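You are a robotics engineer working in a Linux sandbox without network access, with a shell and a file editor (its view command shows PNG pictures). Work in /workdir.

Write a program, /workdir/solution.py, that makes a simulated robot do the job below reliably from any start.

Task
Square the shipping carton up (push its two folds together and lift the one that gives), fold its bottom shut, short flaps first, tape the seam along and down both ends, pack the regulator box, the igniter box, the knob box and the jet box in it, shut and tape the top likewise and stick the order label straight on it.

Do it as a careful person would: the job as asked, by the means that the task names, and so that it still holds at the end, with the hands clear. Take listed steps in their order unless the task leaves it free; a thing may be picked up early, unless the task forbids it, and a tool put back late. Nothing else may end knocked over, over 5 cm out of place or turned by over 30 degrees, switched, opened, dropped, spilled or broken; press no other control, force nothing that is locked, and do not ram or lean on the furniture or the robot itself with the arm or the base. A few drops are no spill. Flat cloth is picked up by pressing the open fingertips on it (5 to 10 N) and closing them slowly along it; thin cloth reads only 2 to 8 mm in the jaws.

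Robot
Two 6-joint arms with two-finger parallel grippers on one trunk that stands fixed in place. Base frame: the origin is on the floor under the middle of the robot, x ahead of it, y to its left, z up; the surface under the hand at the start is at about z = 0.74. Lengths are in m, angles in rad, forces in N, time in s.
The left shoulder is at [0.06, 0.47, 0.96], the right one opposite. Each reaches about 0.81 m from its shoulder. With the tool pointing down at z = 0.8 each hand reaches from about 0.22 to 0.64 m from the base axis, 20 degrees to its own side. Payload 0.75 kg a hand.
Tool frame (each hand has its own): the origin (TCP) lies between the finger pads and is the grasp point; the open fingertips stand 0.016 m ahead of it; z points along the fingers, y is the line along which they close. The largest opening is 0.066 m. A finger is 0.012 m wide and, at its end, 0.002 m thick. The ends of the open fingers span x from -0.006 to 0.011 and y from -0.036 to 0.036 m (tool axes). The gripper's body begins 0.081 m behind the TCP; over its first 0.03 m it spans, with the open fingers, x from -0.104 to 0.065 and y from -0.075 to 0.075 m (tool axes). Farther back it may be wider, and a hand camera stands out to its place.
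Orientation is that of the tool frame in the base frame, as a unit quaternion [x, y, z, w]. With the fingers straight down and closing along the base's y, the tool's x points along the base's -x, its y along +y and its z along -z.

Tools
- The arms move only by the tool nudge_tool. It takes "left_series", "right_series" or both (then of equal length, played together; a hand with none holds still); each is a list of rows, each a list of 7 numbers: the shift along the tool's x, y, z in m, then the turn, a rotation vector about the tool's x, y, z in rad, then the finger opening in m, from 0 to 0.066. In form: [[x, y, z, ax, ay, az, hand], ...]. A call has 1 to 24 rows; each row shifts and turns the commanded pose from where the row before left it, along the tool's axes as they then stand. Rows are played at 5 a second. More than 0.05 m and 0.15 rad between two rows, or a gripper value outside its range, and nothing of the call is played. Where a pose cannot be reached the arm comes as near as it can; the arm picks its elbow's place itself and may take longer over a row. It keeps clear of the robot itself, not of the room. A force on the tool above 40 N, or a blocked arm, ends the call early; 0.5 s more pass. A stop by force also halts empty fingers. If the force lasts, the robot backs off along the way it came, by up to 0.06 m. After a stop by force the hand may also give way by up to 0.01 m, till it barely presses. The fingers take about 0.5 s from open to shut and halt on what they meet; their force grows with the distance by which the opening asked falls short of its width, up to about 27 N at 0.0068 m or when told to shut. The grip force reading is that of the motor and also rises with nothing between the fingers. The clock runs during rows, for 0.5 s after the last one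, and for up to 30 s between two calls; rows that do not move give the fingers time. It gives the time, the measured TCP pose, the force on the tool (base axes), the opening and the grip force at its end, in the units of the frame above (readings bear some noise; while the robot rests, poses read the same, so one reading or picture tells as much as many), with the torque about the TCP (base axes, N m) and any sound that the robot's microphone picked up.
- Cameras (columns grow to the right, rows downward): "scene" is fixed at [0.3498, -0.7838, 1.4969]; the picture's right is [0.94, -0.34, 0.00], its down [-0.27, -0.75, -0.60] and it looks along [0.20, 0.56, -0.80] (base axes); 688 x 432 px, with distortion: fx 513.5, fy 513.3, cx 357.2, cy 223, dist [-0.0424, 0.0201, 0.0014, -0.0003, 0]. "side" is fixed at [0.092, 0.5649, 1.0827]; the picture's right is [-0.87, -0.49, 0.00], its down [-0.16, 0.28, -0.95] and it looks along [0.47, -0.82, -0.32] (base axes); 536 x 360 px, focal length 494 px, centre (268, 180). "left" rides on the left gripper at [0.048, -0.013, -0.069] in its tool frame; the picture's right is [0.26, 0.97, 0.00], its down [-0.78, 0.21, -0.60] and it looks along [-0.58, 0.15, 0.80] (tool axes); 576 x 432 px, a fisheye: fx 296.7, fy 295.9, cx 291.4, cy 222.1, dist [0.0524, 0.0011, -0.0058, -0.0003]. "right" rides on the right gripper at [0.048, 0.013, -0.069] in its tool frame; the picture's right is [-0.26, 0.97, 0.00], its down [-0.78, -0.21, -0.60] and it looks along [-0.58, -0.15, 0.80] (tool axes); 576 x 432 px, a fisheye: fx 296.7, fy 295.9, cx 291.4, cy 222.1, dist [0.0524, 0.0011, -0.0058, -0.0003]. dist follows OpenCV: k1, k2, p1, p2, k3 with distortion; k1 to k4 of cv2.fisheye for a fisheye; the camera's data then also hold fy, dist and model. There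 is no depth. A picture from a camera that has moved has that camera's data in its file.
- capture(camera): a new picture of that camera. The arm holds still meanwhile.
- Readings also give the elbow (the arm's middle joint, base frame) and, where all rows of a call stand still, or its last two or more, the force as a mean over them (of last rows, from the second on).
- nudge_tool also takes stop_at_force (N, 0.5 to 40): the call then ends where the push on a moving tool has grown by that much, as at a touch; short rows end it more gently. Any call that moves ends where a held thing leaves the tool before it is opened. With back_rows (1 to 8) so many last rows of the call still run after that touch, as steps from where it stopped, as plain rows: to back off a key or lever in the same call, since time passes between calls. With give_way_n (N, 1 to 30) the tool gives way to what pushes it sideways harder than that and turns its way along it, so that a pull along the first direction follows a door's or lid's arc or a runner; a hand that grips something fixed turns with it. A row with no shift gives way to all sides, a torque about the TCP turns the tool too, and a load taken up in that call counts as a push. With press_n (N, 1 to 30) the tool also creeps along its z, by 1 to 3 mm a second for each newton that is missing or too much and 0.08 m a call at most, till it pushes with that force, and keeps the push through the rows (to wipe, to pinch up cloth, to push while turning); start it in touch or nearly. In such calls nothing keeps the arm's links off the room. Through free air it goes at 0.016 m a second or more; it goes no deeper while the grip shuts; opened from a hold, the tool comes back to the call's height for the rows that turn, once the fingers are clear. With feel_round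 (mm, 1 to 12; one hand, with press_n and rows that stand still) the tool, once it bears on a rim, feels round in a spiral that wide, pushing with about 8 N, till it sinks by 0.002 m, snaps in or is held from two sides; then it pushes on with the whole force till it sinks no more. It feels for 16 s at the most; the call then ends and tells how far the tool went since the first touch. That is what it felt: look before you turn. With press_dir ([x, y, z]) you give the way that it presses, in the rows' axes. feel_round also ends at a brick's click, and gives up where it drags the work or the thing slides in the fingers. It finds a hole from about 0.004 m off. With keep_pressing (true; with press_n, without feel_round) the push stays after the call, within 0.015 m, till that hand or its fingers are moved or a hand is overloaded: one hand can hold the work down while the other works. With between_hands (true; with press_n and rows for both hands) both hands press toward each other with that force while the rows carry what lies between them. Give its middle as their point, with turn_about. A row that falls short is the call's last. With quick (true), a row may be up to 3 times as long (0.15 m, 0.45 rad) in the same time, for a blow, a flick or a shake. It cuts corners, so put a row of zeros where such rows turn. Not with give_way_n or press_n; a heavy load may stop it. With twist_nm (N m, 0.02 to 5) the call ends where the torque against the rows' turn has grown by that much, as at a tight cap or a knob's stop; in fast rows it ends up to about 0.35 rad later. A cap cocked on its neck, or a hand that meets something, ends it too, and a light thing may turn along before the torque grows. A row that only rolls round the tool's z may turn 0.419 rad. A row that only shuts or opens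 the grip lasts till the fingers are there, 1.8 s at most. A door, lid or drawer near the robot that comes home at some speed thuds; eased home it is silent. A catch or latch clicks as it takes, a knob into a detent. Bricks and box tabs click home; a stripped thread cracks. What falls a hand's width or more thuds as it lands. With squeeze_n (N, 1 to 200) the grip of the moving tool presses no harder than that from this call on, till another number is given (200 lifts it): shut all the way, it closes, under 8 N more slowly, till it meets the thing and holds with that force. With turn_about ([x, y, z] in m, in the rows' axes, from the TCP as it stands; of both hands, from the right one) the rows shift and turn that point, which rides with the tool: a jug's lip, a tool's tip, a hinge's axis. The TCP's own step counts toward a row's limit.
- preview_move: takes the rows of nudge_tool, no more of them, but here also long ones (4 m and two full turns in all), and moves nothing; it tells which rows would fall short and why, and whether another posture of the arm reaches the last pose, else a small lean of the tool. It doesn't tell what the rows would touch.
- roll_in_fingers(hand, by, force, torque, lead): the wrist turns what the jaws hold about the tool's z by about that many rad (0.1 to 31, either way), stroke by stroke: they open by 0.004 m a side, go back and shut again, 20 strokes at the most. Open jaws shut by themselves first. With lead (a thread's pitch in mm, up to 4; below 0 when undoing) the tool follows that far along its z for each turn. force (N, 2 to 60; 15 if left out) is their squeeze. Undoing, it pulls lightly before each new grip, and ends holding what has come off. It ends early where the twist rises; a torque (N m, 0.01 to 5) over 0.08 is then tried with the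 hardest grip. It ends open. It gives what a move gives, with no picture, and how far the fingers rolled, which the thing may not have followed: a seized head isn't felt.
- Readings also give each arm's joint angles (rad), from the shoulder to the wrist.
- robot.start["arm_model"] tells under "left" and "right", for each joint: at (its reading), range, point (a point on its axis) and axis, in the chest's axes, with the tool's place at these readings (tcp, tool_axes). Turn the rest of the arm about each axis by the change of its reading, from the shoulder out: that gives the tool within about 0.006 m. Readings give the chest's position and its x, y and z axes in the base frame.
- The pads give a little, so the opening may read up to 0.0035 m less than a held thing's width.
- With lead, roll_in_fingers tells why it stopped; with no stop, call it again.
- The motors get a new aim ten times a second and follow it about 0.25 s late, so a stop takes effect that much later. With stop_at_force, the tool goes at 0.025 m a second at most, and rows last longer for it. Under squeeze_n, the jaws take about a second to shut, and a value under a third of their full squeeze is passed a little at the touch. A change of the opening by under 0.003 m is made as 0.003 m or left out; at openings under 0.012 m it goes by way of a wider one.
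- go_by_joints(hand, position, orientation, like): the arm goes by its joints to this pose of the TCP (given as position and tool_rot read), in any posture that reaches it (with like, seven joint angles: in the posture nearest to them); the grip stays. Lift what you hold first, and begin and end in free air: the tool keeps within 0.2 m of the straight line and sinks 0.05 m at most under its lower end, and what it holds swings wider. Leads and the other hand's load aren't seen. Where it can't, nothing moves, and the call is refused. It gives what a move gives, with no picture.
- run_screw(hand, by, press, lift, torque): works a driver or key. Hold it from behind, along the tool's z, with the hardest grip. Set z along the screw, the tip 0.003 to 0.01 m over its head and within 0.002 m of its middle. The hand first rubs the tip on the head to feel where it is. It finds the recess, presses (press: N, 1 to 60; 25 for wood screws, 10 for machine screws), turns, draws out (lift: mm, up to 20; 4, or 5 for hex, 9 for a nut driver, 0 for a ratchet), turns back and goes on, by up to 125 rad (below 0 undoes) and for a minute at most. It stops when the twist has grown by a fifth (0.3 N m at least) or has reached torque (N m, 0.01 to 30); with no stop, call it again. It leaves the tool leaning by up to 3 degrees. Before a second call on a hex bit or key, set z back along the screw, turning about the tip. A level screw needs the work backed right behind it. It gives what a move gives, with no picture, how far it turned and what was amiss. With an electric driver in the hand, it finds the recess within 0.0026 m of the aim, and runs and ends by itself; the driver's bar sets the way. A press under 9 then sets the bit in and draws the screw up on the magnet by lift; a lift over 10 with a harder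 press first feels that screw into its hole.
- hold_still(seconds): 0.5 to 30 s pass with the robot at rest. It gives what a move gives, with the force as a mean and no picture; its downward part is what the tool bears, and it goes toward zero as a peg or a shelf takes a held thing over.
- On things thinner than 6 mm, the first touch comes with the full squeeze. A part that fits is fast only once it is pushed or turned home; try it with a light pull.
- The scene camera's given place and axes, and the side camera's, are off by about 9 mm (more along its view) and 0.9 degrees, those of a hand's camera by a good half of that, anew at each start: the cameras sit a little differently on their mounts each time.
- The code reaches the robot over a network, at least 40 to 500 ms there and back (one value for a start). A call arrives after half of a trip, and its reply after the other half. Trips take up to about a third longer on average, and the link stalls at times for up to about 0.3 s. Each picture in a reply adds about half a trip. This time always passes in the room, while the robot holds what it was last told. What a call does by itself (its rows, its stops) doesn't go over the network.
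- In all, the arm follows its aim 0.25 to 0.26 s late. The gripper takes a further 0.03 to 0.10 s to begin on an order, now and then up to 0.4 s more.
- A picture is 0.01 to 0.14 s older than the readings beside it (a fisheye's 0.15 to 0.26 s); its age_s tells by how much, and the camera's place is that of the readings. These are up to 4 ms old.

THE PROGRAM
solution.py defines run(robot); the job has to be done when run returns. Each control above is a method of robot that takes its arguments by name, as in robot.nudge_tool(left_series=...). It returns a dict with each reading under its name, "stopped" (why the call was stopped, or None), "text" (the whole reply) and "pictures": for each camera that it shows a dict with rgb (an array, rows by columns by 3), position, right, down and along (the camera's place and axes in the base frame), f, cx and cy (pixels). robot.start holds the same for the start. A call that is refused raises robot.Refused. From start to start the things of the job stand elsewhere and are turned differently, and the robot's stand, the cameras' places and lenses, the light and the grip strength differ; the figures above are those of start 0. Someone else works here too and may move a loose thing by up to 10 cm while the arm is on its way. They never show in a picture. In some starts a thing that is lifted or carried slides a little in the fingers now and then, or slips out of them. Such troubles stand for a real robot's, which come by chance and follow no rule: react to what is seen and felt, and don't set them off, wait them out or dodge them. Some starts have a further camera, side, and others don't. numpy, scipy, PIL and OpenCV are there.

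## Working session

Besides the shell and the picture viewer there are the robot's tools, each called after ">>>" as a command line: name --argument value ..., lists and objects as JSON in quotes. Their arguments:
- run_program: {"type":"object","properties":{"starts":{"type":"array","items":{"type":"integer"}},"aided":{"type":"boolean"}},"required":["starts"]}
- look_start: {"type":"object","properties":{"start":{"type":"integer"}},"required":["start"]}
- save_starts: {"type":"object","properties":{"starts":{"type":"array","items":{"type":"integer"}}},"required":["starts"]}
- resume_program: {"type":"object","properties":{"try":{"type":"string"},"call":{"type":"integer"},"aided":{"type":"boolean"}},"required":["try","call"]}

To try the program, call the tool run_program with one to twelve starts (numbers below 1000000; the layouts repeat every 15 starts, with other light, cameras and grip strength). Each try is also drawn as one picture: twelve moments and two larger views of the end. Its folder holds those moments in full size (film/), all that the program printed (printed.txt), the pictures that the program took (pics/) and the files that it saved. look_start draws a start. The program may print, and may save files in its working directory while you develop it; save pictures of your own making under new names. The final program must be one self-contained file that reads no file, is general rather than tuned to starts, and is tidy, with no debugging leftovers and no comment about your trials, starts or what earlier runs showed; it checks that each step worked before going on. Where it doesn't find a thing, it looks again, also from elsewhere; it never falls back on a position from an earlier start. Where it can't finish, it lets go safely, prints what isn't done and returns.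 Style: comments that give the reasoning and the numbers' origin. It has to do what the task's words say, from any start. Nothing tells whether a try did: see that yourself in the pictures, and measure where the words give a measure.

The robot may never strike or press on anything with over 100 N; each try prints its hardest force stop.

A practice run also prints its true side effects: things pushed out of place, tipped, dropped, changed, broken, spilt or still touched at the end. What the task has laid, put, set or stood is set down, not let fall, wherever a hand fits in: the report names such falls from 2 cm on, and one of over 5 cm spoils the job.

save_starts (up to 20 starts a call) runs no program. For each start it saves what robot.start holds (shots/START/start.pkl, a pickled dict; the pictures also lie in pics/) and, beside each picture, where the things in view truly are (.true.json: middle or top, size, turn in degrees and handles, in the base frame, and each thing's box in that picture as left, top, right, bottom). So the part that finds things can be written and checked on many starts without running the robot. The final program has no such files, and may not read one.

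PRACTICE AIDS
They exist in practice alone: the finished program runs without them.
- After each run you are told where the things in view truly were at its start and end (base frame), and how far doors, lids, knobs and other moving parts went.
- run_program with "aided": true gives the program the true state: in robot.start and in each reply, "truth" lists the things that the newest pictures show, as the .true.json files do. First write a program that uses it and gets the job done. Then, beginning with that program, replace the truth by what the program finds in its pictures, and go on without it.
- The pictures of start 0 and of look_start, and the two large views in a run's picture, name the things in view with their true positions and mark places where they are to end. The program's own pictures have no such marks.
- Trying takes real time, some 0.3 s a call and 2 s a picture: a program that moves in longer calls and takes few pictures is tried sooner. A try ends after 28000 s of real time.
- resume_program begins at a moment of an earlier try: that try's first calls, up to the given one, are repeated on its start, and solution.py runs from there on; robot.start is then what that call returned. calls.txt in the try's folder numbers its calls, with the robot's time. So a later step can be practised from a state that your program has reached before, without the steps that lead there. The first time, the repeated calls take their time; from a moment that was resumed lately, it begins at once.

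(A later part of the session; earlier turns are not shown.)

View /workdir/runs/121_start1034/film.png

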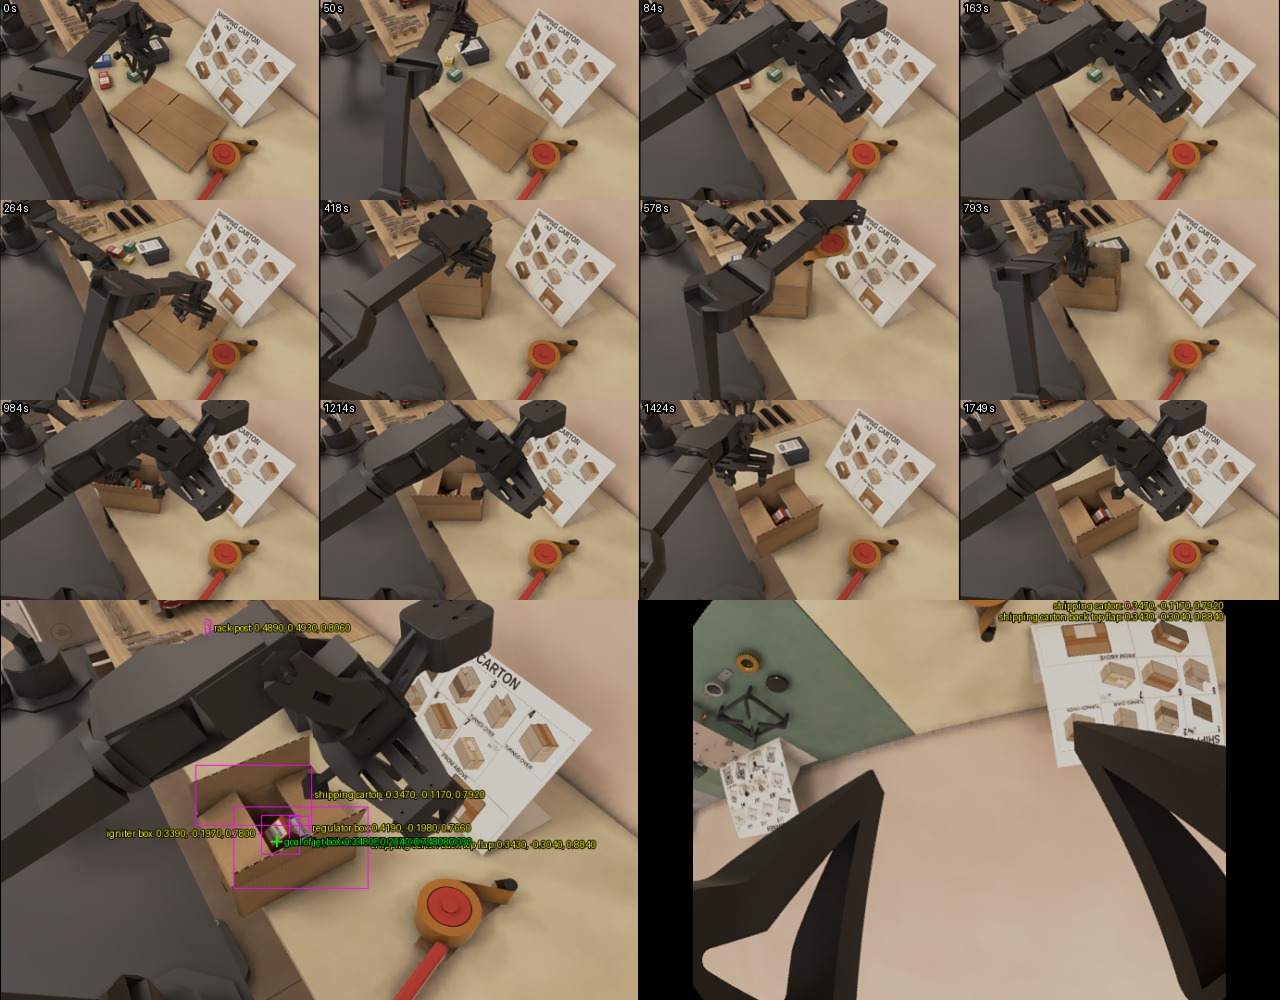

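```bash
cd /workdir; cat src/g_flaps.py; cat dev/vt.py | head -60; ls runs/121_start1034 runs/121_start1034/pics | head -30
```

```text
# ------------------------------------------------------------ folding flaps
# A flap bent to an angle comes back to about 0.7 of it less 19 degrees. The empty carton slides
# at a touch, so opposite flaps are always folded together, the left hand taking those at +t and +v.

def short_flap_pose(carton, arm, angle, radius, roll, across=0.0):
    """The hand with its outer fingertip behind its short flap, 'radius' from the hinge."""
    out = carton.t * arm.sign
    point = carton.at(0.119 * arm.sign, across * arm.sign, -0.005) + (Z * cos(angle) - out * sin(angle)) * radius
    return arm.eased(tipped(point, frame(-out * sin(roll) - Z * cos(roll), out, carton.v), arm.grip, out))


def long_flap_axes(carton, arm, roll, lean):
    """The hands lean apart along the seam, and by 'roll' away from it."""
    out, side = carton.v * arm.sign, carton.t * arm.sign
    return frame(-out * sin(roll) - (Z * cos(lean) + side * sin(lean)) * cos(roll), out, -side)


def long_flap_pose(carton, arm, angle, radius, roll=10, lean=35, stagger=1):
    """The hand with its outer fingertip behind its long flap, 'radius' from the hinge.
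    Staggered along the seam by 6 cm, the hands can pass each other."""
    out, hinge = carton.v * arm.sign, carton.at(stagger * (0.03 * arm.sign - 0.018), 0.087 * arm.sign, -0.002)
    point = hinge + (Z * cos(angle) - out * sin(angle)) * radius
    return arm.eased(tipped(point, long_flap_axes(carton, arm, roll, lean), arm.grip, out))


def sweep(rig, arms, pose, first, last):
    """Lead hands through pose(arm, angle) from one angle to another."""
    angles = np.linspace(first, last, int(abs(last - first) / 4) + 2)
    rig.follow({arm: [pose(arm, angle) for angle in angles] for arm in arms}, arms)
    rig.state(last)  #D


def hover(rig, arms, pose, angles, gap):
    """Bring hands down to the first of their poses, in postures that reach them all."""
    for arm in arms:
        arm.grip = gap
        poses = [pose(arm, angle) for angle in angles]
        rig.approach(arm, [(0, [arm.eased(offset(poses[0], Z * 0.06))] + poses, None)], gap)
    rig.go({arm: pose(arm, angles[0]) for arm in arms}, exact=True)


def fold_short_flaps(rig):
    """Fold both short flaps in. Going down between the long flaps they square the tube;
    where it is askew, they are pushed nearer to its sharp corners, which helps."""
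    carton = rig.things["carton"]
    last = {rig.left: 120, rig.right: 100 if carton.upright else 120}   # The goods lie under the right one.

    def pose(arm, angle):
        angle = min(angle, last[arm])
        return short_flap_pose(carton, arm, angle, np.interp(angle, (90, 120), (0.066, 0.04)),
                               np.interp(angle, (80, 125), (30, 15)), (carton.pose[3] - 90) * 0.001)

    hover(rig, rig.arms, pose, range(-12, 121, 11), 0.04)
    sweep(rig, rig.arms, pose, -10, 50)
    sweep(rig, rig.arms, pose, 50, 120)
    sweep(rig, rig.arms, pose, 120, 45)
    rig.go({arm: arm.eased(offset(arm.aim, Z * 0.05)) for arm in rig.arms})
    carton.pose[[3, 5, 7]] = 90, 0.7 * last[rig.left] - 19, 0.7 * last[rig.right] - 19


def crease_short_flaps(rig, arms):
    """Pinch short flaps back against the inside of their walls. They then stay down by themselves."""
    carton = rig.things["carton"]

    def pose(arm, depth):
        out = carton.t * arm.sign
        point = carton.at(0.132 * arm.sign, -0.015, -0.005 - depth)
        return arm.eased(tipped(point, frame(-out * sin(5) - Z * cos(5), out, carton.v), arm.grip, out))

    hover(rig, arms, pose, (-0.045, 0.035), 0.064)
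    # One finger goes down outside the wall; the other pushes the flap down and draws it back, to about 160 degrees.
    for gap, depth in [(gap, 0.035) for gap in (0.064, 0.045, 0.03, 0.02, 0.014, 0.064)] + [(0.064, -0.09)]:
        for arm in arms:
            arm.grip = gap
        rig.go({arm: pose(arm, depth) for arm in arms}, 0.002 if gap < 0.064 else 0.006, arms)
        rig.state(gap)  #D
    carton.pose[[6 - arm.sign for arm in arms]] = 87


def shut_short_flaps(rig):
    fold_short_flaps(rig)
    crease_short_flaps(rig, [rig.left] if rig.things["carton"].upright else rig.arms)


def short_flaps_in(rig):
    """Seen from its end of the carton, a short flap that has stayed up fills the gap between the long ones."""
    carton = rig.things["carton"]
    folded = carton.altered([5, 7], (87, 51 if carton.upright else 87))
    carton, _ = examine(rig, folded)
    for arm in rig.arms:
        index = 6 - arm.sign
        shot = rig.view(arm, carton.at(0.27 * arm.sign, -0.02, 0.09), carton.at(0.1 * arm.sign, 0, 0.02))
        down, up = (shot.silhouette(shot.pixels(carton.altered(index, a).rim())) for a in (folded.pose[index], 5))
        share = shot.colour("card")[up > down].sum() / ((up > down).sum() + 100)
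        log("   flap", index, round(share, 2), (up > down).sum())  #D
        carton.pose[index] = 5 if share > 0.5 else folded.pose[index]
    return carton.pose[[5, 7]].min() > 30


def splay_long_flaps(rig):
    """Bend the long flaps outward, to make room for the hand that packs. Pushes in one line do not turn the carton."""
    carton = rig.things["carton"]

    def pose(arm, angle):
        return long_flap_pose(carton, arm, angle, 0.062, 0, 25, 0)

    hover(rig, rig.arms, pose, range(14, -60, -12), 0)
    sweep(rig, rig.arms, pose, 14, -58)
    sweep(rig, rig.arms, pose, -58, -5)
    rig.shift({arm: Z * 0.08 for arm in rig.arms})
    carton.pose[[4, 6]] = -22   # to which they come back from 58 degrees


def long_flaps_out(rig):
    carton = rig.things["carton"]
    return examine(rig, carton.altered([4, 6], -22), carton.altered([4, 6], 0))[0].pose[[4, 6]].max() < -10


def fold_long_flaps(rig):
    """Fold the long flaps over the short ones, and leave the left hand holding both down."""
    carton, (left, right) = rig.things["carton"], rig.arms
    # The fingertips come down just outside the flaps' edges, and to 24 mm below them.
    folds = {arm: min(carton.pose[5 - arm.sign], 0) for arm in rig.arms}
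    starts = {arm: np.array([FLAP * cos(fold) - 0.022, FLAP * sin(fold) - 0.013]) for arm, fold in folds.items()}
    first = min(map(bearing, starts.values()))

    def pose(arm, angle):
        start = bearing(starts[arm])
        radius = np.interp(angle, (start, 0, 40, 90), (np.linalg.norm(starts[arm]), 0.066, 0.066, 0.053))
        return long_flap_pose(carton, arm, max(angle, start), radius)

    def holding_down(arm, up):
        return arm.eased(tipped(carton.at(-0.072, -0.045, up), long_flap_axes(carton, arm, 0, 45)))

    def holding_shut(arm, up):
        return tipped(carton.at(0.012, 0.004, up), long_flap_axes(carton, arm, 0, 35))

    if carton.pose[[4, 6]].min() > 80:   # A faulty strip of tape holds them already.
        hover(rig, [left], holding_shut, (0.02, -0.016), OPEN)
        return rig.go({left: holding_shut(left, -0.016)}, 0.008, [left])
    if carton.upright:
        # The right short flap cannot be creased over the goods. So the right hand holds it down on them until
        # the first long flap lies on it. Either hand's push keeps the carton from sliding under the other's.
        hover(rig, [right], holding_down, (0.06, -0.04), 0)
        rig.go({right: holding_down(right, -0.04)}, 0.006, [right])
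        rig.state()  #D
        for arm in rig.arms:
            hover(rig, [arm], pose, np.linspace(first, 98, 12), 0)
            sweep(rig, [arm], pose, first + 4, 98)
            if arm is left:
                rig.go({right: offset(right.aim, Z * 0.06, 0.06)}, 0.01)
                carton.pose[[4, 7]] = 90
    else:
        hover(rig, rig.arms, pose, np.linspace(first, 98, 12), 0.04)
        sweep(rig, rig.arms, pose, first + 4, 40)
        sweep(rig, rig.arms, pose, 40, 98)
    for left.grip, roll in ((0.02, 10), (0.04, 10), (OPEN, 10), (OPEN, 0))[2 * (not carton.upright):]:
        rig.go({left: long_flap_pose(carton, left, 98, 0.053, roll)}, 0.004, [left])
    rig.go({right: offset(right.aim, Z * 0.03, 0.08)})
    rig.go({left: holding_shut(left, -0.016)}, 0.008, [left])
    rig.state()  #D
    carton.pose[4:] = 90
"""offline helpers"""
import sys,json,os,glob
for f in sorted(glob.glob('/workdir/src/[a-y]_*.py')): exec(compile(open(f).read(),f,'exec'))
def log(*a):
    if VERB: print(*a)
VERB=False
def shot(arm,q,pic): arm.q=np.array(q); return Shot(arm,pic)
def draw(s,things,sc=0.48):
    im=np.clip(s.rgb[...,::-1],0,255).astype(np.uint8).copy()
    for t in things:
        i,px,nr=s.outline(t)
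        if len(i)<8: continue
        off,cl=s.edges(t,px,nr,3)
        for a,g in zip(px,(cl>0.2)&(np.abs(off)<2)): cv2.circle(im,tuple(a.round().astype(int)),1,(0,255,0) if g else (255,0,255),-1)
    return cv2.resize(im,None,fx=sc,fy=sc,interpolation=cv2.INTER_AREA)
def sheet(ims,cols):
    ims=list(ims)
    while len(ims)%cols: ims.append(ims[0]*0)
    cv2.imwrite('/tmp/m.png',np.vstack([np.hstack(ims[i:i+cols]) for i in range(0,len(ims),cols)]))
def true_pose(T,t):
    k={'label':'order label','tape gun':'red tape gun'}.get(t.name,t.name); v=T[k]; yaw=v['yaw']+(90 if 'box' in k or 'label' in k else 0)
    return np.array([*v['centre'][:2],yaw])
def err(T,t):
    e=t.pose[:3]-true_pose(T,t); e[2]=wrap(e[2],90 if t.name=='knob box' else 180); return (e*[1000,1000,1]).round(1)
class Replay:
    """gives a run's stored shots in turn"""
    def __init__(s,run):
        s.files=sorted(glob.glob(f'/workdir/runs/{run}/shot_*.pkl')); s.things={}; s.left,s.right=s.arms=Arm('left'),Arm('right'); s.T={}; s.shots=[]
    def rest(s,*a): pass
    def view(s,arm,*a):
        d=pickle.load(open(s.files.pop(0),'rb')); s.T.update(d['truth']); s.shots.append(shot(arm,d['q'],d['pic'])); return s.shots[-1]
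def load(run,n):
    d=sorted(glob.glob('/workdir/runs/'+run+'*'))[0]; fs=sorted(glob.glob(d+'/shot_*.pkl'))
    D=pickle.load(open(fs[n] if n<0 else d+'/shot_%03d.pkl'%n,'rb')); a=Arm(D['side']); a.offset,a.mount_error,a.table_tone,a.q=D['offset'],D['mount'],D['tone'],D['q']
    return Shot(a,D['pic']),rebuild(D['things']),D['truth']
runs/121_start1034:
calls.txt
film
film.png
log.txt
pics
printed.txt
shot_001.pkl
shot_002.pkl
shot_003.pkl
shot_004.pkl
shot_005.pkl
shot_006.pkl
shot_007.pkl
shot_008.pkl
shot_009.pkl
shot_010.pkl
shot_011.pkl
shot_012.pkl
shot_013.pkl
shot_014.pkl
shot_015.pkl
shot_016.pkl
shot_017.pkl
shot_018.pkl
shot_019.pkl
shot_020.pkl
shot_021.pkl
shot_022.pkl
shot_023.pkl
```

```bash
cd /workdir; cat src/f_erect.py
```

```text
# ------------------------------------------------------ erecting the carton
# The joints give by about 1 mm for each newton, so a hand presses by aiming beyond what it touches.

PIVOT = np.array([0.405, -0.12, 0])   # where the carton is turned: clear of the feeder and the robot
COURSE = 142                          # the seam's heading at which both arms reach all round


def stop_pose(place, lean, tilt, gap):
    """The left hand as a stop behind the left fold. Its lower fingertip stands on the table,
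    the upper one keeps the fold from riding up. 'lean' brings the wrist toward the robot."""
    u = heading(place[2])
    R = frame((left_of(u) * sin(lean) - Z * cos(lean)) * cos(tilt) + u * sin(tilt), -u)
    return tipped(level(place, TABLE - 0.003) - u * (HALF_LONG + 0.004) - left_of(u) * 0.02, R, gap + 0.002, -u)


def lifter_pose(place, angle, squeeze):
    """The right fingertips against the right fold, which swings up about the end of the lower wall.
    Past the top they move down that wall, or they would slide over the fold."""
    u, drop = heading(place[2]), np.interp(angle, (70, 108), (0, 0.045))
    fold = level(place, TABLE - 0.004) + u * HALF_LONG + (u * cos(angle) + Z * sin(angle)) * 2 * HALF_SHORT
    return tipped(fold - u * squeeze - left_of(u) * 0.02 - Z * drop, frame(-Z * cos(5) - u * sin(5), -u))


def opened(place):
    """The tube after squaring at a place. The stop has shoved its lower wall out by 3 cm."""
    return lying_tube(place + heading(place[2]) * 0.03, 90)


def raising_spot(rig):
    """Where the tube is stood up. Its far corner sweeps 0.14 m to the left of that and has to miss the feeder."""
    return np.array([PIVOT[0], min(PIVOT[1], rig.things["label"].solid()[..., 1].min() - 0.18), 0])


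def raising_ways(rig, tube, side):
    """Ways to take the lying tube by its upper near flap and swing it onto its far end, as options for choose().
    The hand's bulk is on the right (side 1) or on the left (-1)."""
    u, angle = tube.axes[:, 0], tube.pose[3]
    v, w, origin = left_of(u), u * cos(angle) + Z * sin(angle), tube.centre + Z * 0.002
    # The tube is 0.168 high and, with its flaps, 0.272 long; the jaws take the flap 18 mm deep.
    middle, grip, spot = origin + w * 0.084, origin + w * 0.168 - v * 0.118, raising_spot(rig)
    corners = np.array([origin + v * 0.136, origin - v * 0.136, origin + v * 0.136 + w * 0.168]) - middle
    for pitch, yaw in product((22, 32), (25, 35, 15, 45, 55)):
        R, poses = frame(v * cos(yaw) - u * sin(yaw), Z, u * side), []
        for tip in range(0, 91, 10):
            M = turn(-u, tip)   # Half way round, its lowest edge is 3 cm off the table.
            centre = level(middle + (spot - middle) * tip / 90, TABLE - (corners @ M[2]).min() + 0.03 * sin(2 * tip))
            poses.append((centre + M @ (grip - middle) + Z * 0.002 * cos(2 * tip), turn(-u, max(pitch, tip)) @ R))
        poses = [offset(poses[0], Z * 0.08, 0.05), offset(poses[0], back=0.05)] + poses
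        # With its wrist much nearer to the shoulder, the arm would meet itself.
        if np.linalg.norm(offset(poses[1], back=HAND)[0] - SHOULDER["right"]) > 0.15:
            yield pitch / 50 + abs(yaw - 25) / 100 + (side < 0) / 2, poses, poses


def squaring_lean(rig, place):
    """The left hand's lean for squaring the carton at a place, or None if the hands cannot work there."""
    others = np.concatenate([rig.fixed[1:], rig.things["label"].solid(), rig.things["tape gun"].solid()])
    rim = np.pad(flat_carton(place).rim()[..., ::4, :].reshape(-1, 3), ((0, 0), (0, 1)))
    lift = [lifter_pose(place, 2, -0.015)] + [lifter_pose(place, a, 0) for a in (30, 60, 90, 108)]

    def raisable(miss):   # How far the tube is shoved along while it opens is known to 16 mm only.
        tube = opened(place + heading(place[2]) * miss)
        return any(rig.right.postures(through(way, 0.03, 0.15)) for _, way, _ in raising_ways(rig, tube, 1))

    for lean in (0, -12, 12):
        stop = [stop_pose(place, lean, 30, OPEN), stop_pose(place, lean, 52, 0)]
        balls = np.vstack([hand_balls(stop[0], OPEN), hand_balls(stop[1], 0), hand_balls(lift[0], 0), rim])
        if (place[0] > rig.front + 0.06 and clearance(balls, others) > 0.008
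                and rig.left.reaches(through([offset(stop[0], Z * 0.06)] + stop, 0.05, 0.15))
                and rig.right.postures(lift) and all(map(raisable, (0, 0.016, -0.016)))):
            return lean
    return None


def squaring_place(rig):
    """Where the carton lies, if it can be squared there; else the nearest place that leaves room for a miss."""
    now = rig.things["carton"].pose
    if squaring_lean(rig, now) is not None:
        return now
    courses = now[2], -72, -78, -84, -90
    places = np.array(list(product(np.arange(0.37, 0.5, 0.015), np.arange(-0.25, 0, 0.015), courses)))
    error = np.diag([0.012, 0.012, 3])   # by which a slide may miss its goal
    misses = np.vstack([np.zeros(3), error, -error])
    for place in sorted(places, key=lambda p: np.linalg.norm((p - now) * [1, 1, 0.003])):
        if all(squaring_lean(rig, place + miss) is not None for miss in misses):
            return place
    raise Trouble("there is no room to square the carton")


def sliding_ways(place, goal, spot):
    """Ways to press the open fingertips on a spot of the flat carton and take it to a goal."""
    M = turn(Z, goal[2] - place[2])
    point, target = (level(pose, TABLE) + turn(Z, pose[2]) @ spot for pose in (place, goal))
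    target += (target - point) * 0.005 / max(np.linalg.norm(target - point), 0.005)   # Friction holds the hand back.
    for lean, course in product((0, 15, 30, 45), range(0, 360, 30)):
        start = tipped(point, frame(heading(course) * sin(lean) - Z * cos(lean), heading(course + 90)))
        end = tipped(target, M @ start[1])
        poses = [offset(start, Z * 0.05), start, end, offset(end, Z * 0.05)]
        yield lean / 30, poses, poses


def slide(rig, carton, goal):
    """Slide the flat carton toward a goal. Turning it takes both hands, so where the left one
    cannot yet reach, the right one only brings it nearer."""
    place, (left, right) = carton.pose, rig.arms
    # The left hand presses on the near left flap and the right one on the right wall, 2 to 4 mm "into" the table.
    ways = {arm: [way for way in sliding_ways(place, goal, spot) if arm.reaches(through(way[1], 0.05))]
            for arm, spot in ((left, (-0.075, -0.085, -0.004)), (right, (0.2, 0, 0.002)))}
    if not all(ways.values()):
        nearer = level(goal) + (heading(goal[2]) - heading(place[2])) * HALF_SHORT + Y * 0.025
        goal = np.append(nearer[:2], place[2])
        ways = {right: sliding_ways(place, goal, (HALF_SHORT, 0, -0.002))}
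    ways = {arm: rig.approach(arm, options, OPEN) for arm, options in ways.items()}
    for leg, step in ((1, 0.004), (2, 0.005), (3, 0.008)):
        rig.go({arm: way[leg] for arm, way in ways.items()}, step, touching=ways)
    carton.pose = goal.copy()


def square_up(rig):
    """Push the folds together and lift the right one, which gives, well past the square: card springs back."""
    left, right = rig.arms
    carton = rig.things["carton"]
    for _ in range(4):
        sight(rig, right, carton)
        lean = squaring_lean(rig, carton.pose)
        log("squaring at", carton.pose, lean)  #D
        if lean is not None:
            break
        slide(rig, carton, squaring_place(rig))
    else:
        raise Trouble("the carton cannot be slid within reach")
    place, u = carton.pose, carton.axes[:, 0]
    starts = {left: offset(stop_pose(place, lean, 30, OPEN), -u * 0.016), right: lifter_pose(place, 2, -0.015)}
    for arm, gap in ((left, OPEN), (right, 0)):
        rig.approach(arm, [(0, [offset(starts[arm], Z * 0.06), starts[arm]], None)], gap)
    rig.go({arm: offset(pose, Z * 0.014) for arm, pose in starts.items()}, exact=True)
    rig.go(starts, 0.004, touching=rig.arms)
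    rig.go({left: stop_pose(place, lean, 30, OPEN), right: lifter_pose(place, 2, 0)}, 0.004, touching=rig.arms)
    rig.go({right: lifter_pose(place, 2, 0.026)}, 0.004, touching=[right])
    # The arc starts from where the fold has really come to. The fingers lift it by friction,
    # with 22 N at first; once it has begun to give, a light push does.
    slack = u * ((right.pose[0] - lifter_pose(place, 2, 0)[0]) @ u)
    log("slack", slack @ u)  #D

    def swing(angles, squeeze):
        rig.follow({right: [offset(lifter_pose(place, a, squeeze(a)), slack) for a in angles]}, [right])
        rig.state(angles[-1])  #D

    for push in (0.035, 0.05, 0.06):   # harder each time that it does not give
        swing(range(3, 25), lambda a: np.interp(a, (3, 5, 12, 24), (0.026, push, push, 0.012)))
        # If the carton has risen whole, still folded, it holds the hand 7 mm farther off the arc.
        log("lag", round((right.pose[0] - right.aim[0]) @ u * 1000, 1))  #D
        if (right.pose[0] - right.aim[0]) @ u < 0.016:
            break
        swing(range(24, 1, -2), lambda a: 0.016)
    else:
        raise Trouble("the fold does not give")
    for gap, tilt in zip(np.linspace(0.055, 0, 6), np.linspace(33, 52, 6)):   # The stop makes way for the rising wall.
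        left.grip = gap
        rig.go({left: stop_pose(place, lean, tilt, gap)}, 0.003, touching=[left])
    swing(range(26, 109, 2), lambda a: 0.008)
    rig.call("hold_still", seconds=12)   # The folds set the more, the longer they are held.
    # The fingertips leave steeply, or they would drag the carton along.
    rig.shift({right: u * 0.07 + Z * 0.06}, step=0.004, touching=[right])
    rig.state("back")  #D
    rig.shift({right: u * 0.05 + Z * 0.05, left: Z * 0.1 - u * 0.08})
    rig.things["carton"] = opened(place)


def squared(rig):
    """Whether the tube stays open far enough for a hand to take its upper flap."""
    place = rig.things["carton"].pose
    carton, _ = examine(rig, *[lying_tube(place, angle) for angle in (90, 74, 58, 42, 3)])
    if carton.pose[3] < 20:
        rig.things["carton"] = flat_carton(carton.pose[:3])
    return carton.pose[3] >= 20


def stand_up(rig):
    """Stand the tube on its far end. Its bottom flaps, which lay toward the robot, then point up."""
    arm, carton = rig.right, rig.things["carton"]
    # The hand's other roll is in reserve for a tube that has turned while it opened.
    poses = rig.approach(arm, [*raising_ways(rig, carton, 1), *raising_ways(rig, carton, -1)], 0.05)
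    rig.go({arm: poses[1]}, exact=True)
    rig.go({arm: poses[2]}, 0.01, exact=True)
    rig.jaws({arm: 0.015})
    arm.grip, arm.held = 0, carton
    rig.follow({arm: through(poses[2:], 0.012, 0.05)}, [arm])
    rig.state()  #D
    rig.release(arm, 0.03)
    rig.go({arm: offset(arm.aim, back=0.07)})
    rig.things["carton"] = Carton(False, raising_spot(rig), carton.pose[2] + 180)


def stands(rig):
    """Whether the tube is seen standing, squared or askew, rather than lying."""
    carton = rig.things["carton"]
    if isinstance(carton, Carton):
        guesses = [carton, carton.altered(3, 75), carton.altered(3, 60), lying_tube(carton.pose[:3] - [0, 0, 180], 90)]
    else:
        guesses = [carton, Carton(False, raising_spot(rig), carton.pose[2] + 180)]
    return isinstance(examine(rig, *guesses)[0], Carton)


def taping_spot(_rig):
    """The right shoulder bears the tape gun only up to 0.62 m out. From here both ends of the seam need 0.58."""
    return np.array([0.39, -0.085, 0])


def packing_spot(rig):
    """As far to the left as the feeder allows, for the sake of the left arm's reach."""
    for y in np.arange(-0.035, -0.1, -0.004):
        rim = Carton(False, (0.39, y), COURSE).rim().reshape(-1, 3)
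        if clearance(np.pad(rim, ((0, 0), (0, 1))), rig.things["label"].solid()) > 0.012:
            break
    return np.array([0.39, y, 0])


def carry(rig, spot):
    """Take the carton by its near long flap and bring it to a spot. If it has to be turned, it is lifted for that."""
    arm, carton, goal, options = rig.right, rig.things["carton"], spot(rig), []
    stages = [(goal, COURSE, 0.002), (goal, COURSE, -0.002)]
    if abs(wrap(COURSE - carton.pose[2])) > 20:
        stages[:1] = (carton.pose, carton.pose[2], 0.015), (PIVOT, COURSE, 0.015), (goal, COURSE, 0.015)
    rise = Z * cos(carton.pose[6]) + carton.v * sin(carton.pose[6])
    for lean, side in product((0, 15, 30, 45), (1, -1)):
        grip = (carton.at(0, -0.087, -0.002) + rise * 0.061,
                frame(carton.t * sin(lean) - rise * cos(lean), carton.v * side - rise * (rise @ carton.v) * side))
        poses = [offset(grip, Z * 0.02, 0.06), grip]
        for centre, course, up in stages:
            M = turn(Z, course - carton.pose[2])
            poses.append((level(centre, up) + M @ (grip[0] - level(carton.pose)), M @ grip[1]))
        options.append((lean / 100, poses, poses))
    poses = rig.approach(arm, options, 0.05)
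    rig.go({arm: poses[1]}, 0.01, exact=True)
    rig.grasp(arm, carton, 0.001, 0.006)   # The pads give, so 3.5 mm of card read as less.
    rig.follow({arm: through(poses[1:-1], 0.01, 0.06)})
    rig.go({arm: poses[-1]}, 0.005, touching=[arm])
    rig.release(arm, 0.04)
    rig.go({arm: offset(arm.aim, Z * 0.02, 0.06)})
    carton.pose[:3] = *goal[:2], COURSE


def stands_at(rig, spot):
    """Whether the carton stands at a spot, to within what the arms' reach has to spare."""
    carton = rig.things["carton"]
    carton, _ = examine(rig, carton, carton.altered(3, carton.pose[3] - 10))
    return np.linalg.norm(level(carton.pose) - spot(rig)) < 0.018 and abs(wrap(carton.pose[2] - COURSE)) < 6


def realign(rig):
    """Where a mishap has shoved the carton off the taping spot, slide it back between the fingertips
    of both hands, set on its end walls. Unlike carry(), this needs no open flap. Returns the carton."""
    carton = rig.things["carton"]
    miss = np.append((taping_spot(rig) - carton.centre)[:2], wrap(COURSE - carton.pose[2]))

    def moved(share):
        return carton.altered(slice(3), carton.pose[:3] + miss * share)

    def pose(arm, key):
        """Keys: the share of the way, how far the fingertips stand off the wall, and their height over the top."""
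        now = moved(key[0])
        out = now.t * arm.sign
        point = now.at((HALF_LONG + CARD + key[1]) * arm.sign, 0, key[2])
        return arm.eased(tipped(point, frame(-out * sin(12) - Z * cos(12), now.v, -out)))

    # The fingers are 12 mm wide, so they press with about 10 N.
    keys = (0, 0.02, -0.025), (0, -0.004, -0.025), (1, -0.004, -0.025), (1, 0.02, -0.025), (1, 0.02, 0.05)
    if (np.linalg.norm(miss[:2]) < 0.03 and abs(miss[2]) < 10
            or not all(arm.postures(through([pose(arm, key) for key in keys], 0.03, 0.15)) for arm in rig.arms)):
        return carton
    log("REALIGN", miss)  #D
    hover(rig, rig.arms, pose, keys, OPEN)
    for key in keys[1:]:
        rig.go({arm: pose(arm, key) for arm in rig.arms}, 0.005, rig.arms)
    return examine(rig, moved(1))[0]


def turn_over(rig):
    """Clamp two opposite upright edges in the open jaws and roll the carton over about that diagonal."""
    carton = realign(rig)
    corner, inward = carton.t * 0.124 + carton.v * 0.089, -unit(carton.t + carton.v)   # half the outer measures
    # It is gripped 0.095 over the table; for the roll it is raised until its corners, 0.18 out, pass freely.
    start, middle, end = level(carton.pose, 0.835), np.array([0.41, -0.06, 0.965]), level(PIVOT, 0.832)
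    swing = 138 - carton.pose[2]   # At this heading both wrists can roll a half turn.
    # Middle of the grip, swing, roll, the hands' pitch and how far they stand off; they press 11 mm beyond the edges.
    keys = [(start + Z * 0.1, 0, 0, 25, 0.06), (start, 0, 0, 25, 0.03), (start, 0, 0, 25, -0.011),
            (start + Z * 0.02, 0, 0, 25, -0.011), (middle, swing, 0, 0, -0.011), (middle, swing, 90, 0, -0.011),
            (middle, swing, 180, 0, -0.011), (end + Z * 0.04, swing, 180, -25, -0.011), (end, swing, 180, -25, -0.011),
            (end, swing, 180, -25, 0.03), (end + Z * 0.09, swing, 180, -25, 0.07)]
    counts = 5, 8, 5, 10, 15, 15, 12, 8, 4, 4

    def pose(arm, centre, swing, roll, pitch, off):
        M, n = turn(Z, swing) @ turn(unit(corner), -roll), inward * arm.sign
        R = M @ frame(n * cos(pitch) - Z * sin(pitch), left_of(n), -Z)
        # A square edge sinks half the opening deep between the fingers.
        return tipped(centre + M @ (corner * arm.sign + n * (OPEN / 2 - off)), R)

    legs = {arm: [[pose(arm, *[x + (y - x) * s for x, y in zip(a, b)]) for s in np.linspace(0, 1, count + 1)]
                  for a, b, count in zip(keys, keys[1:], counts)] for arm in rig.arms}
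    for arm in rig.arms:
        rig.approach(arm, [(0, sum(legs[arm], []), None)], OPEN)
    rig.go({arm: legs[arm][0][-1] for arm in rig.arms}, exact=True)
    for i in range(1, len(counts)):
        rig.follow({arm: legs[arm][i][1:] for arm in rig.arms}, rig.arms if i < 9 else ())
        rig.state(i)  #D
    rig.things["carton"] = Carton(True, end, bearing(turn(unit(corner), 180) @ carton.t) + swing)


def is_upright(rig):
    """Whether the carton fits better with its open end up than with its taped end up."""
    carton = rig.things["carton"]
    other = Carton(not carton.upright, carton.pose, carton.pose[2], 90, [90 * carton.upright] * 4)
    return examine(rig, carton, other)[0].upright
```

```bash
cd /workdir; cat src/d_motion.py
```

```text
# ------------------------------------------------------------------ motion

OPEN = 0.066    # the jaws' largest opening
REACH = 0.595   # shoulder to wrist; the arm is straight at 0.606 and weak near it
REST = np.array([-0.1, -0.5, 1.7, 0, 1.3, 0])   # hand drawn in, high, on its own side

# The hand as balls (x, y, z, radius in the tool frame), after the robot's description:
# the fingers' rail, the depth camera on -x, the fisheye on +x, the motor and the wrist.
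BODY = np.array([[0, y, -0.098, 0.02] for y in (-0.055, -0.028, 0, 0.028, 0.055)]
                + [[-0.082, 0, -0.112, 0.028], [-0.045, 0, -0.115, 0.02], [0.044, 0, -0.072, 0.024],
                   [0.04, 0, -0.105, 0.022], [0, 0, -0.135, 0.035], [0, 0, -0.17, 0.04]])
FINGER = np.array([[0, 0.001, 0.011, 0.005], [0, 0.002, 0, 0.006], [0, 0.005, -0.015, 0.008],
                   [0, 0.009, -0.035, 0.012], [0, 0.014, -0.06, 0.018]])


def hand_balls(pose, gap, load=()):
    finger = FINGER + [0, gap / 2, 0, 0]
    balls = np.vstack([BODY, finger, finger * [1, -1, 1, 1], *load])
    return np.column_stack([pose[0] + balls[:, :3] @ pose[1].T, balls[:, 3]])


def clearance(balls, faces):
    """Least distance from any ball to any of the (rectangular) faces."""
    offset = balls[:, None, :3] - faces[:, 0]
    for edge in (faces[:, 1] - faces[:, 0], faces[:, 3] - faces[:, 0]):
        share = np.clip((offset * edge).sum(-1) / ((edge * edge).sum(-1) + 1e-12), 0, 1)
        offset = offset - share[..., None] * edge
    return (np.linalg.norm(offset, axis=-1) - balls[:, 3:]).min()


def spacing(balls, others):
    return (np.linalg.norm(balls[:, None, :3] - others[:, :3], axis=-1) - balls[:, 3:] - others[:, 3]).min()


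def body_clearance(balls):
    """Least distance to the robot's base plate and the arms' feet. The robot halts a hand 6 mm short of them."""
    plate = np.hypot(np.maximum(balls[:, 0] - 0.18, 0), np.maximum(balls[:, 2] - 0.835, 0)) - balls[:, 3]
    return min(plate.min(), spacing(balls, np.array([[*level(p, 0.85), 0.11] for p in SHOULDER.values()])))


def friction_band(side, q):
    """Reading less command at which each joint comes to rest, after turning up and after turning down.

    Friction sets the band's width; the shoulder also sags, the more the farther the hand is out."""
    _, wrist, tcp, _ = links(side, q)
    out = np.linalg.norm(level((wrist + tcp) / 2 - SHOULDER[side])) - 0.39
    middle = np.array([0, 0.2 + 3.2 * out, -0.1, 0, 0.15, 0])
    half = np.array([0.17, 1.0 + 1.4 * out, 0.45, 0.2, 0.25, 0.22])
    return np.radians([middle - half, middle + half])


class Arm:
    """One arm. All poses are true ones: the joints' readings plus the offsets that survey() finds."""

    def __init__(self, side):
        self.side, self.sign = side, 1 if side == "left" else -1
        self.offset, self.mount_error, self.table_tone = np.zeros(6), np.zeros(6), None
        self.grip, self.held, self.load = OPEN, None, ()   # load: the held thing as balls in the tool frame
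        self.way = np.zeros(6, int)   # for each joint: 1 if it last turned downward

    def read(self, reply):
        self.q = np.delete(reply[self.side + "_joint angles"], 2)
        self.gap = reply[self.side + "_finger_gap"]
        self.force = np.array(reply[self.side + "_contact_force"])

    @property
    def pose(self):
        return forward(self.side, self.q + self.offset)

    @property
    def aim(self):
        """Where the hand was last meant to be. What it presses on keeps it from there."""
        return forward(self.side, self.aim_q + self.offset)

    def postures(self, poses, start=None):
        """The ways to pass through all poses without a jump, each as an array of joint readings.
        A plan (without 'start') keeps margins to reach, body and joint ranges for later corrections to use."""
        stretch = max(np.linalg.norm(p - R[:, 2] * HAND - SHOULDER[self.side]) for p, R in poses)
        if stretch > REACH + 0.008 * (start is not None):
            return []
        if start is None and any(p[0] < 0.36 and body_clearance(hand_balls((p, R), OPEN)) < 0.014 for p, R in poses):
            return []
        found = []
        for q in inverse(self.side, poses[0]) if start is None else [start + self.offset]:
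            chain = []
            for pose in poses:
                q = advance(self.side, q, pose)
                if q is None:
                    break
                chain.append(q - self.offset)
            else:
                margin = 0.06 * (start is None)
                if np.all((chain > RANGE[:, 0] + margin) & (chain < RANGE[:, 1] - margin)):
                    found.append(np.array(chain))
        return found

    def reaches(self, poses):
        """Whether the arm can follow the poses with its wrist well bent forward. Near straight, it whirls."""
        return any(chain[:, 4].min() > 0.25 for chain in self.postures(poses))

    def eased(self, pose):
        """The pose, leaned about its fingertips toward the shoulder just as far as the arm's reach requires."""
        tips = offset(pose, back=-0.016)[0]
        axis = unit(np.cross(pose[1][:, 2], tips - SHOULDER[self.side]))
        for lean in np.arange(0, 45, 0.5):
            leaned = tipped(tips, turn(axis, lean) @ pose[1])
            if np.linalg.norm(offset(leaned, back=HAND)[0] - SHOULDER[self.side]) < REACH - 0.012:
                return leaned
        return pose

    def balls(self, q):
        elbow, wrist, tcp, R = links(self.side, q + self.offset)
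        forearm = [[*(wrist + (elbow - wrist) * s), 0.04] for s in np.linspace(0, 1, 6)]
        return np.vstack([hand_balls((tcp, R), self.grip, self.load), forearm])

    def rows(self, chain):
        """Rows for nudge_tool that lead along joint postures, with the friction allowed for."""
        rows = []
        for q in chain:
            moved = np.abs(q - self.aim_q) > 0.0015
            self.way = np.where(moved, q < self.aim_q, self.way)
            self.aim_q = np.where(moved, q, self.aim_q)
            p, R = forward(self.side, q - friction_band(self.side, q)[self.way, range(6)])
            shift, spin = self.sent[1].T @ (p - self.sent[0]), rotvec(self.sent[1].T @ R)
            # A row may go 0.05 m and 0.15 rad at the most; what is left over goes into the next.
            shift *= min(1, 0.049 / (np.linalg.norm(shift) + 1e-12))
            spin *= min(1, 0.148 / (np.linalg.norm(spin) + 1e-12))
            self.sent = self.sent[0] + self.sent[1] @ shift, self.sent[1] @ rot(spin)
            rows.append([*map(float, shift), *map(float, spin), float(self.grip)])
        return rows

    def still(self, count):
        """Rows that leave the hand where it is."""
        return [[0.0] * 6 + [float(self.grip)]] * count

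    def restart(self):
        """Take the reading as the command, as the robot does after a stop."""
        self.aim_q, self.sent = self.q.copy(), forward(self.side, self.q)

    def settle(self, before):
        """After a move in free air the joints that moved lie at the edge of their friction band.
        Counting from there makes the next move take out whatever miss is left."""
        band, sent = friction_band(self.side, self.q), nearest(self.side, self.sent, self.q)
        lag = np.clip(self.q - (self.q if sent is None else sent), *band)
        lag = np.where((self.q - before) * (1 - 2 * self.way) > 0.006, band[self.way, range(6)], lag)
        self.aim_q, self.sent = self.q.copy(), forward(self.side, self.q - lag)


class Stopped(Trouble):
    """The robot ended a move early."""


class Rig:
    """Both arms, and the things that they have to keep clear of."""

    def __init__(self, robot):
        self.robot, self.heard = robot, ""
        self.things, self.packed, self.fixed = {}, {}, ROOM
        self.front = self.edge = None   # where the table ends toward the robot and toward its left
        self.gun_home = None            # where the tape gun was first taken from
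        self.strip_whole = False        # whether the last strip of tape was heard to go on in one piece
        self.left, self.right = self.arms = Arm("left"), Arm("right")
        self.truth = {}  #D
        self.call("hold_still", seconds=0.5)
        for arm in self.arms:
            arm.restart()

    def call(self, name, **arguments):
        reply = getattr(self.robot, name)(**arguments)
        self.debug(reply)  #D
        self.heard += " ".join(re.findall(r"heard:.*", reply["text"]))
        if "left_joint angles" in reply:
            for arm in self.arms:
                arm.read(reply)
        return reply

    def play(self, chains, touching=()):
        """Lead arms along joint postures, together, 24 rows to a call. Arms in 'touching' are meant to press."""
        before = {arm: arm.q.copy() for arm in chains}
        first, pushes, count = 0, 0, max(map(len, chains.values())) + 1
        while first < count:
            steps = range(first, min(first + 24, count))
            series = {arm.side + "_series": arm.rows([chains[arm][min(i, len(chains[arm]) - 1)] for i in steps])
                      if arm in chains else arm.still(len(steps)) for arm in self.arms}
            reply = self.call("nudge_tool", **series)
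            stop = reply["stopped"] or "out of reach" in reply["text"] and "a pose was out of reach"
            first += len(steps)
            if stop:
                self.report(chains, reply)  #D
                log(*[l[:300] for l in reply["text"].split("\n") if "reach" in l or "stopped" in l], [a.q.round(2) for a in chains])  #D
                for arm in self.arms:
                    arm.restart()
                # The robot also stops when a flap that merely slid between the fingers comes out of them,
                # and when friction in the joints adds to an intended push and the sum reads 40 N.
                row, pushes = re.search(r"row ([1-9]\d*)", stop), pushes + ("force" in stop)
                slid = "left the tool" in stop and not any(arm.held for arm in self.arms)
                pushed = "force" in stop and touching
                for arm in self.arms:
                    if "left the tool" in stop and f"{arm.side} hand" in stop:
                        arm.held, arm.load = None, ()
                if not row or pushes > 3 or not (slid or pushed):
                    raise Stopped(stop)
                first = steps[0] + int(row[1]) + (4 if pushed else 0)
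        self.report(chains, reply)  #D
        for arm in chains:
            if arm not in touching:
                arm.settle(before[arm])

    def follow(self, paths, touching=()):
        """Lead hands along equally many poses, a row to each; more where a joint would have to turn fast."""
        for _ in range(4):
            paths = {arm: path if arm.held or arm.postures(path, arm.aim_q) else list(map(arm.eased, path))
                     for arm, path in paths.items()}
            chains = {arm: arm.postures(path, arm.aim_q) for arm, path in paths.items()}
            if not all(chains.values()):
                log("NO CHAIN", [(a.side, a.aim_q, p[0][0], p[-1][0]) for a, p in paths.items() if not chains[a]])  #D
                raise Trouble("a hand cannot follow its path")
            turns = [np.abs(np.diff([arm.aim_q, *chains[arm][0]], axis=0)).max(1) for arm in paths]
            fast = np.max(turns, axis=0) > 0.25
            if not fast.any():
                break
            paths = {arm: [p for a, b, more in zip([arm.aim] + path, path, fast) for p in between(a, b, count=1 + more)]
                     for arm, path in paths.items()}
        self.play({arm: chain[0] for arm, chain in chains.items()}, touching)

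    def go(self, goals, step=0.02, touching=(), exact=False):
        """Move hands straight to poses. With 'exact', a miss of over 2 mm is taken out afterwards."""
        count = max(len(between(arm.aim, goal, step)) for arm, goal in goals.items())
        self.follow({arm: between(arm.aim, goal, count=count) for arm, goal in goals.items()}, touching)
        if exact and any(np.linalg.norm(arm.pose[0] - goal[0]) > 0.002 for arm, goal in goals.items()):
            self.go(goals, step, touching)

    def shift(self, moves, **how):
        self.go({arm: (arm.aim[0] + move, arm.aim[1]) for arm, move in moves.items()}, **how)

    def jaws(self, gaps):
        """Open or shut jaws. Three rows last 0.6 s, a little more than their whole stroke takes."""
        for arm, gap in gaps.items():
            arm.grip = gap
        reply = self.call("nudge_tool", **{arm.side + "_series": arm.still(3) for arm in self.arms})
        log("jaws", [(a.side[0], round(a.gap * 1000, 1)) for a in gaps], reply["stopped"] or "")  #D
        if reply["stopped"]:
            for arm in self.arms:
                arm.restart()

    def grasp(self, arm, thing, thinnest, thickest, load=()):
        """Shut the jaws and check by their opening that the thing is between them."""
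        self.jaws({arm: 0})
        if not thinnest <= arm.gap <= thickest:
            raise Trouble(f"the {thing.name} was not gripped")
        arm.held, arm.load = thing, load

    def release(self, arm, gap):
        arm.held, arm.load = None, ()
        self.jaws({arm: min(gap, OPEN)})

    def back_off(self, *arms):
        """After a mishap: lower what is still held until it rests on something, let go, and draw the hands away."""
        for arm in arms:
            with suppress(Trouble):
                while arm.held and TABLE < arm.aim[0][2] > arm.pose[0][2] - 0.012:
                    self.shift({arm: -Z * 0.012}, step=0.004, touching=[arm])
            self.release(arm, arm.gap + 0.02)
        for arm in arms:
            with suppress(Trouble):
                # Up first: a hand that still presses would drag along what it touches.
                self.go({arm: offset(arm.pose, Z * 0.01)}, 0.01)
                self.go({arm: offset(arm.aim, Z * 0.01, 0.05)}, 0.01)
                out = level(arm.aim[0] - SHOULDER[arm.side])
                self.shift({arm: Z * max(1.03 - arm.aim[0][2], 0) - unit(out) * max(np.linalg.norm(out) - 0.52, 0)})
        self.rest(*arms)

    def faces(self, *skip):
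        skip += self.left.held, self.right.held
        return np.concatenate([self.fixed] + [t.solid() for t in self.things.values() if t not in skip])

    def other(self, arm):
        return self.arms[arm is self.left]

    def room(self, arm):
        """A function that gives how far this arm, in a posture, is from the things and the other arm."""
        faces, others = self.faces(), self.other(arm).balls(self.other(arm).q)

        def free(q):
            balls = arm.balls(q)
            return min(clearance(balls, faces), spacing(balls, others), body_clearance(balls))
        return free

    def travel(self, arm, goal):
        """Go to a posture through free air, joint by joint, arching over or round what is in the way."""
        if spacing(arm.balls(goal), self.other(arm).balls(self.other(arm).q)) < 0.015:
            self.rest(self.other(arm))
        start, free = arm.aim_q, self.room(arm)
        s, straightest = np.linspace(0, 1, 25), min(0.4, start[2], goal[2]) - 0.001
        # 3 cm of room cover the calibration's error and the lag; near its ends the way may have as little as they do.
        need = np.minimum(0.03, np.minimum(free(start) + 0.2 * s, free(goal) + 0.2 * (1 - s)) - 0.004)
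        best = -np.inf, None
        for arch in sorted(product((0, -0.3), np.arange(0, -0.9, -0.1), (0, 0.3, -0.3)), key=np.linalg.norm):
            def path(s, arch=arch):
                return start + np.outer(s, goal - start) + np.outer(np.sin(np.pi * s), [*arch, 0, 0, 0])
            margin = min(min(free(q) - n, q[2] - straightest, 3 - q[2]) for q, n in zip(path(s), need))
            best = max(best, (margin, path), key=lambda b: b[0])
            if margin >= 0:
                break
        log("travel", arm.side, goal.round(1), np.round(arch, 1), round(best[0], 3))  #D
        if best[0] < -0.025:
            raise Trouble(f"no free way for the {arm.side} arm")
        fine = best[1](np.linspace(0, 1, 121))
        poses = [forward(arm.side, q) for q in fine]
        # The way is cut into rows that keep well within a row's limits.
        cost = np.cumsum([0] + [max(np.linalg.norm(b[0] - a[0]) / 0.035, np.linalg.norm(rotvec(a[1].T @ b[1])) / 0.13,
                                    np.abs(k - q).max() / 0.15)
                                for a, b, q, k in zip(poses, poses[1:], fine, fine[1:])])
        marks = np.linspace(0, cost[-1], int(cost[-1]) + 3)[1:]
        self.play({arm: best[1](np.interp(marks, cost + np.arange(121) * 1e-9, np.linspace(0, 1, 121)))})
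        if np.abs(arm.q - goal).max() > 0.3:
            raise Trouble(f"the {arm.side} arm ended in another posture")

    def choose(self, arm, options):
        """Of options (cost, poses, tag), take the cheapest that the arm can follow.
        Returns its tag and the posture to begin in. A wrist that is straight or bent backward counts extra."""
        best = np.inf, None, None
        for cost, poses, tag in sorted(options, key=lambda option: option[0]):
            if cost >= best[0]:
                break
            for chain in arm.postures(through(poses, 0.03, 0.15)):
                backward, straight = chain[0][4] < 0, np.abs(chain[:, 4]).min() < 0.2
                total = cost + 0.02 * np.abs(chain[0] - arm.q).sum() + 0.5 * backward + straight
                best = min(best, (total, tag, chain[0]), key=lambda b: b[0])
        if best[2] is None:
            raise Trouble(f"the {arm.side} hand cannot reach")
        return best[1:]

    def approach(self, arm, options, gap):
        """Choose among options, go to the first pose with the jaws at 'gap', and return the tag."""
        tag, q = self.choose(arm, options)
        arm.grip = gap
        self.travel(arm, q)
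        return tag

    def rest(self, *arms):
        for arm in arms:
            if np.abs(arm.q - REST).max() > 0.1:
                self.travel(arm, REST)

    def look(self, arm):
        """A picture from where the hand is, once the soft joints have come to rest."""
        self.call("hold_still", seconds=0.5)
        picture = self.call("capture", camera=arm.side)["pictures"][arm.side]
        self.keep(arm, picture)  #D
        return Shot(arm, picture)

    def view(self, arm, eye, target, roll=0):
        """A picture of a target from about 'eye', with the hand rolled about so far from its easy posture."""
        arm.grip = OPEN
        free, options = self.room(arm), []
        # The fingers fill the picture's lower half, so the target is put 13 degrees above the middle.
        own = frame([-0.39, 0.1 * arm.sign, 0.914], Y)
        for back, extra in product((0, 0.04, 0.08, 0.12), (0, 25, -25, 50, -50)):
            place = eye + unit(SHOULDER[arm.side] + Z * 0.2 - eye) * back
            gaze = unit(target - place)
            R = turn(gaze, roll + extra) @ frame(gaze, left_of(place - SHOULDER[arm.side])) @ own.T
            pose = place - R @ [0.048, -0.013 * arm.sign, -0.069], R   # the camera's stated place on the hand
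            options += [(back + abs(extra) / 500, q[0]) for q in arm.postures([pose]) if q[0][4] > 0.2]
        for _, q in sorted(options, key=lambda option: option[0]):
            if free(q) > 0.025:
                self.travel(arm, q)
                return self.look(arm)
        raise Trouble(f"the {arm.side} camera finds no place to look from")

    def debug(self, r):  #D
        self.clock = r.get("clock", getattr(self, "clock", 0))  #D
        self.now = {t["name"].replace("shipping carton ", "").replace("shipping ", ""): t for t in r.get("truth", [])} or getattr(self, "now", {})  #D
        self.truth.update(self.now)  #D
        for l in r["text"].split("\n"):  #D
            if l.startswith("heard"): log("   ", l[:100])  #D
    def report(self, chains, r):  #D
        for a in chains:  #D
            log(round(self.clock), a.side[0], a.pose[0], "miss", ((a.pose[0] - a.aim[0]) * 1000).round(), np.degrees(rotvec(a.pose[1] @ a.aim[1].T)).round(), "F", a.force.round(), "g", round(a.gap * 1000, 1), (r["stopped"] or "")[:90], "SHORT" * ("out of reach" in r["text"]))  #D
    def state(self, tag=""):  #D
        t = self.now; c = t.get("carton")  #D
        s = " ".join(f"{''.join(w[0] for w in k.split())}={v['now']:.0f}" for k, v in sorted(t.items()) if "now" in v and abs(v["now"]) > 1.5 and k != "back wall")  #D
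        if c: log("   >>", tag, c["centre"], c["yaw"], c["tilt"], s, *[(t[k]["centre"], t[k]["yaw"], t[k]["tilt"]) for k in t if k == tag])  #D
    def save(self, name):  #D
        things = {k: (t.pose, t.z, getattr(t, "upright", None)) for k, t in self.things.items()}  #D
        rest = {k: v for k, v in self.__dict__.items() if k not in ("robot", "things", "left", "right", "arms", "packed")}; rest["done"] = list(self.packed)  #D
        pickle.dump((things, rest, [dict(a.__dict__, held=a.held and a.held.name) for a in self.arms]), open(f"state_{name}.pkl", "wb")); log("SAVED", name, "clock", self.clock)  #D
    def resume(self):  #D
        if not RESUME: return 0  #D
        found = [pickle.load(open(f, "rb")) for run in RESUME[0].split() for f in glob.glob(f"/workdir/runs/{run}*/state_{RESUME[1]}.pkl")]  #D
        things, rest, arms = min(found, key=lambda d: abs(d[1]["clock"] - self.clock) + 10 * np.abs(d[2][0]["q"] - self.left.q).sum() + 10 * np.abs(d[2][1]["q"] - self.right.q).sum())  #D
        if abs(rest["clock"] - self.clock) > 4: raise SystemExit(f"wrong call: clock {self.clock} for {rest['clock']}")  #D
        self.__dict__.update(rest)  #D
        for a, d in zip(self.arms, arms): a.__dict__.update(d); a.load = a.load or ()  #D
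        self.things = rebuild(things); self.packed = {n: Box(n) for n in BOXES if n not in self.things}  #D
        for a in self.arms: a.held = self.things.get(a.held) if isinstance(a.held, str) else None  #D
        return RESUME[2] if len(RESUME) > 2 else RESUME[1] + 1  #D
    def keep(self, arm, picture):  #D
        self.count = getattr(self, "count", 0) + 1  #D
        log("shot", self.count, arm.side, arm.q.round(2))  #D
        pickle.dump(dict(side=arm.side, q=arm.q.copy(), pic=picture, truth=self.now, offset=arm.offset, mount=arm.mount_error, tone=arm.table_tone, things={k: (t.pose, t.z, getattr(t, 'upright', None)) for k, t in self.things.items()}), open(f"shot_{self.count:03d}.pkl", "wb"))  #D
def rebuild(things):  #D
    out, fresh = {}, {e[0].name: e[0] for e in wanted()}  #D
    for k, (pose, z, upright) in things.items():  #D
        t = fresh[k] if len(pose) == 3 else Thing("carton", "card", lying, pose, detail=20) if len(pose) == 4 else Carton(upright, pose, 0)  #D
        t.pose, t.z, out[k] = np.array(pose), z, t  #D
    return out  #D
```

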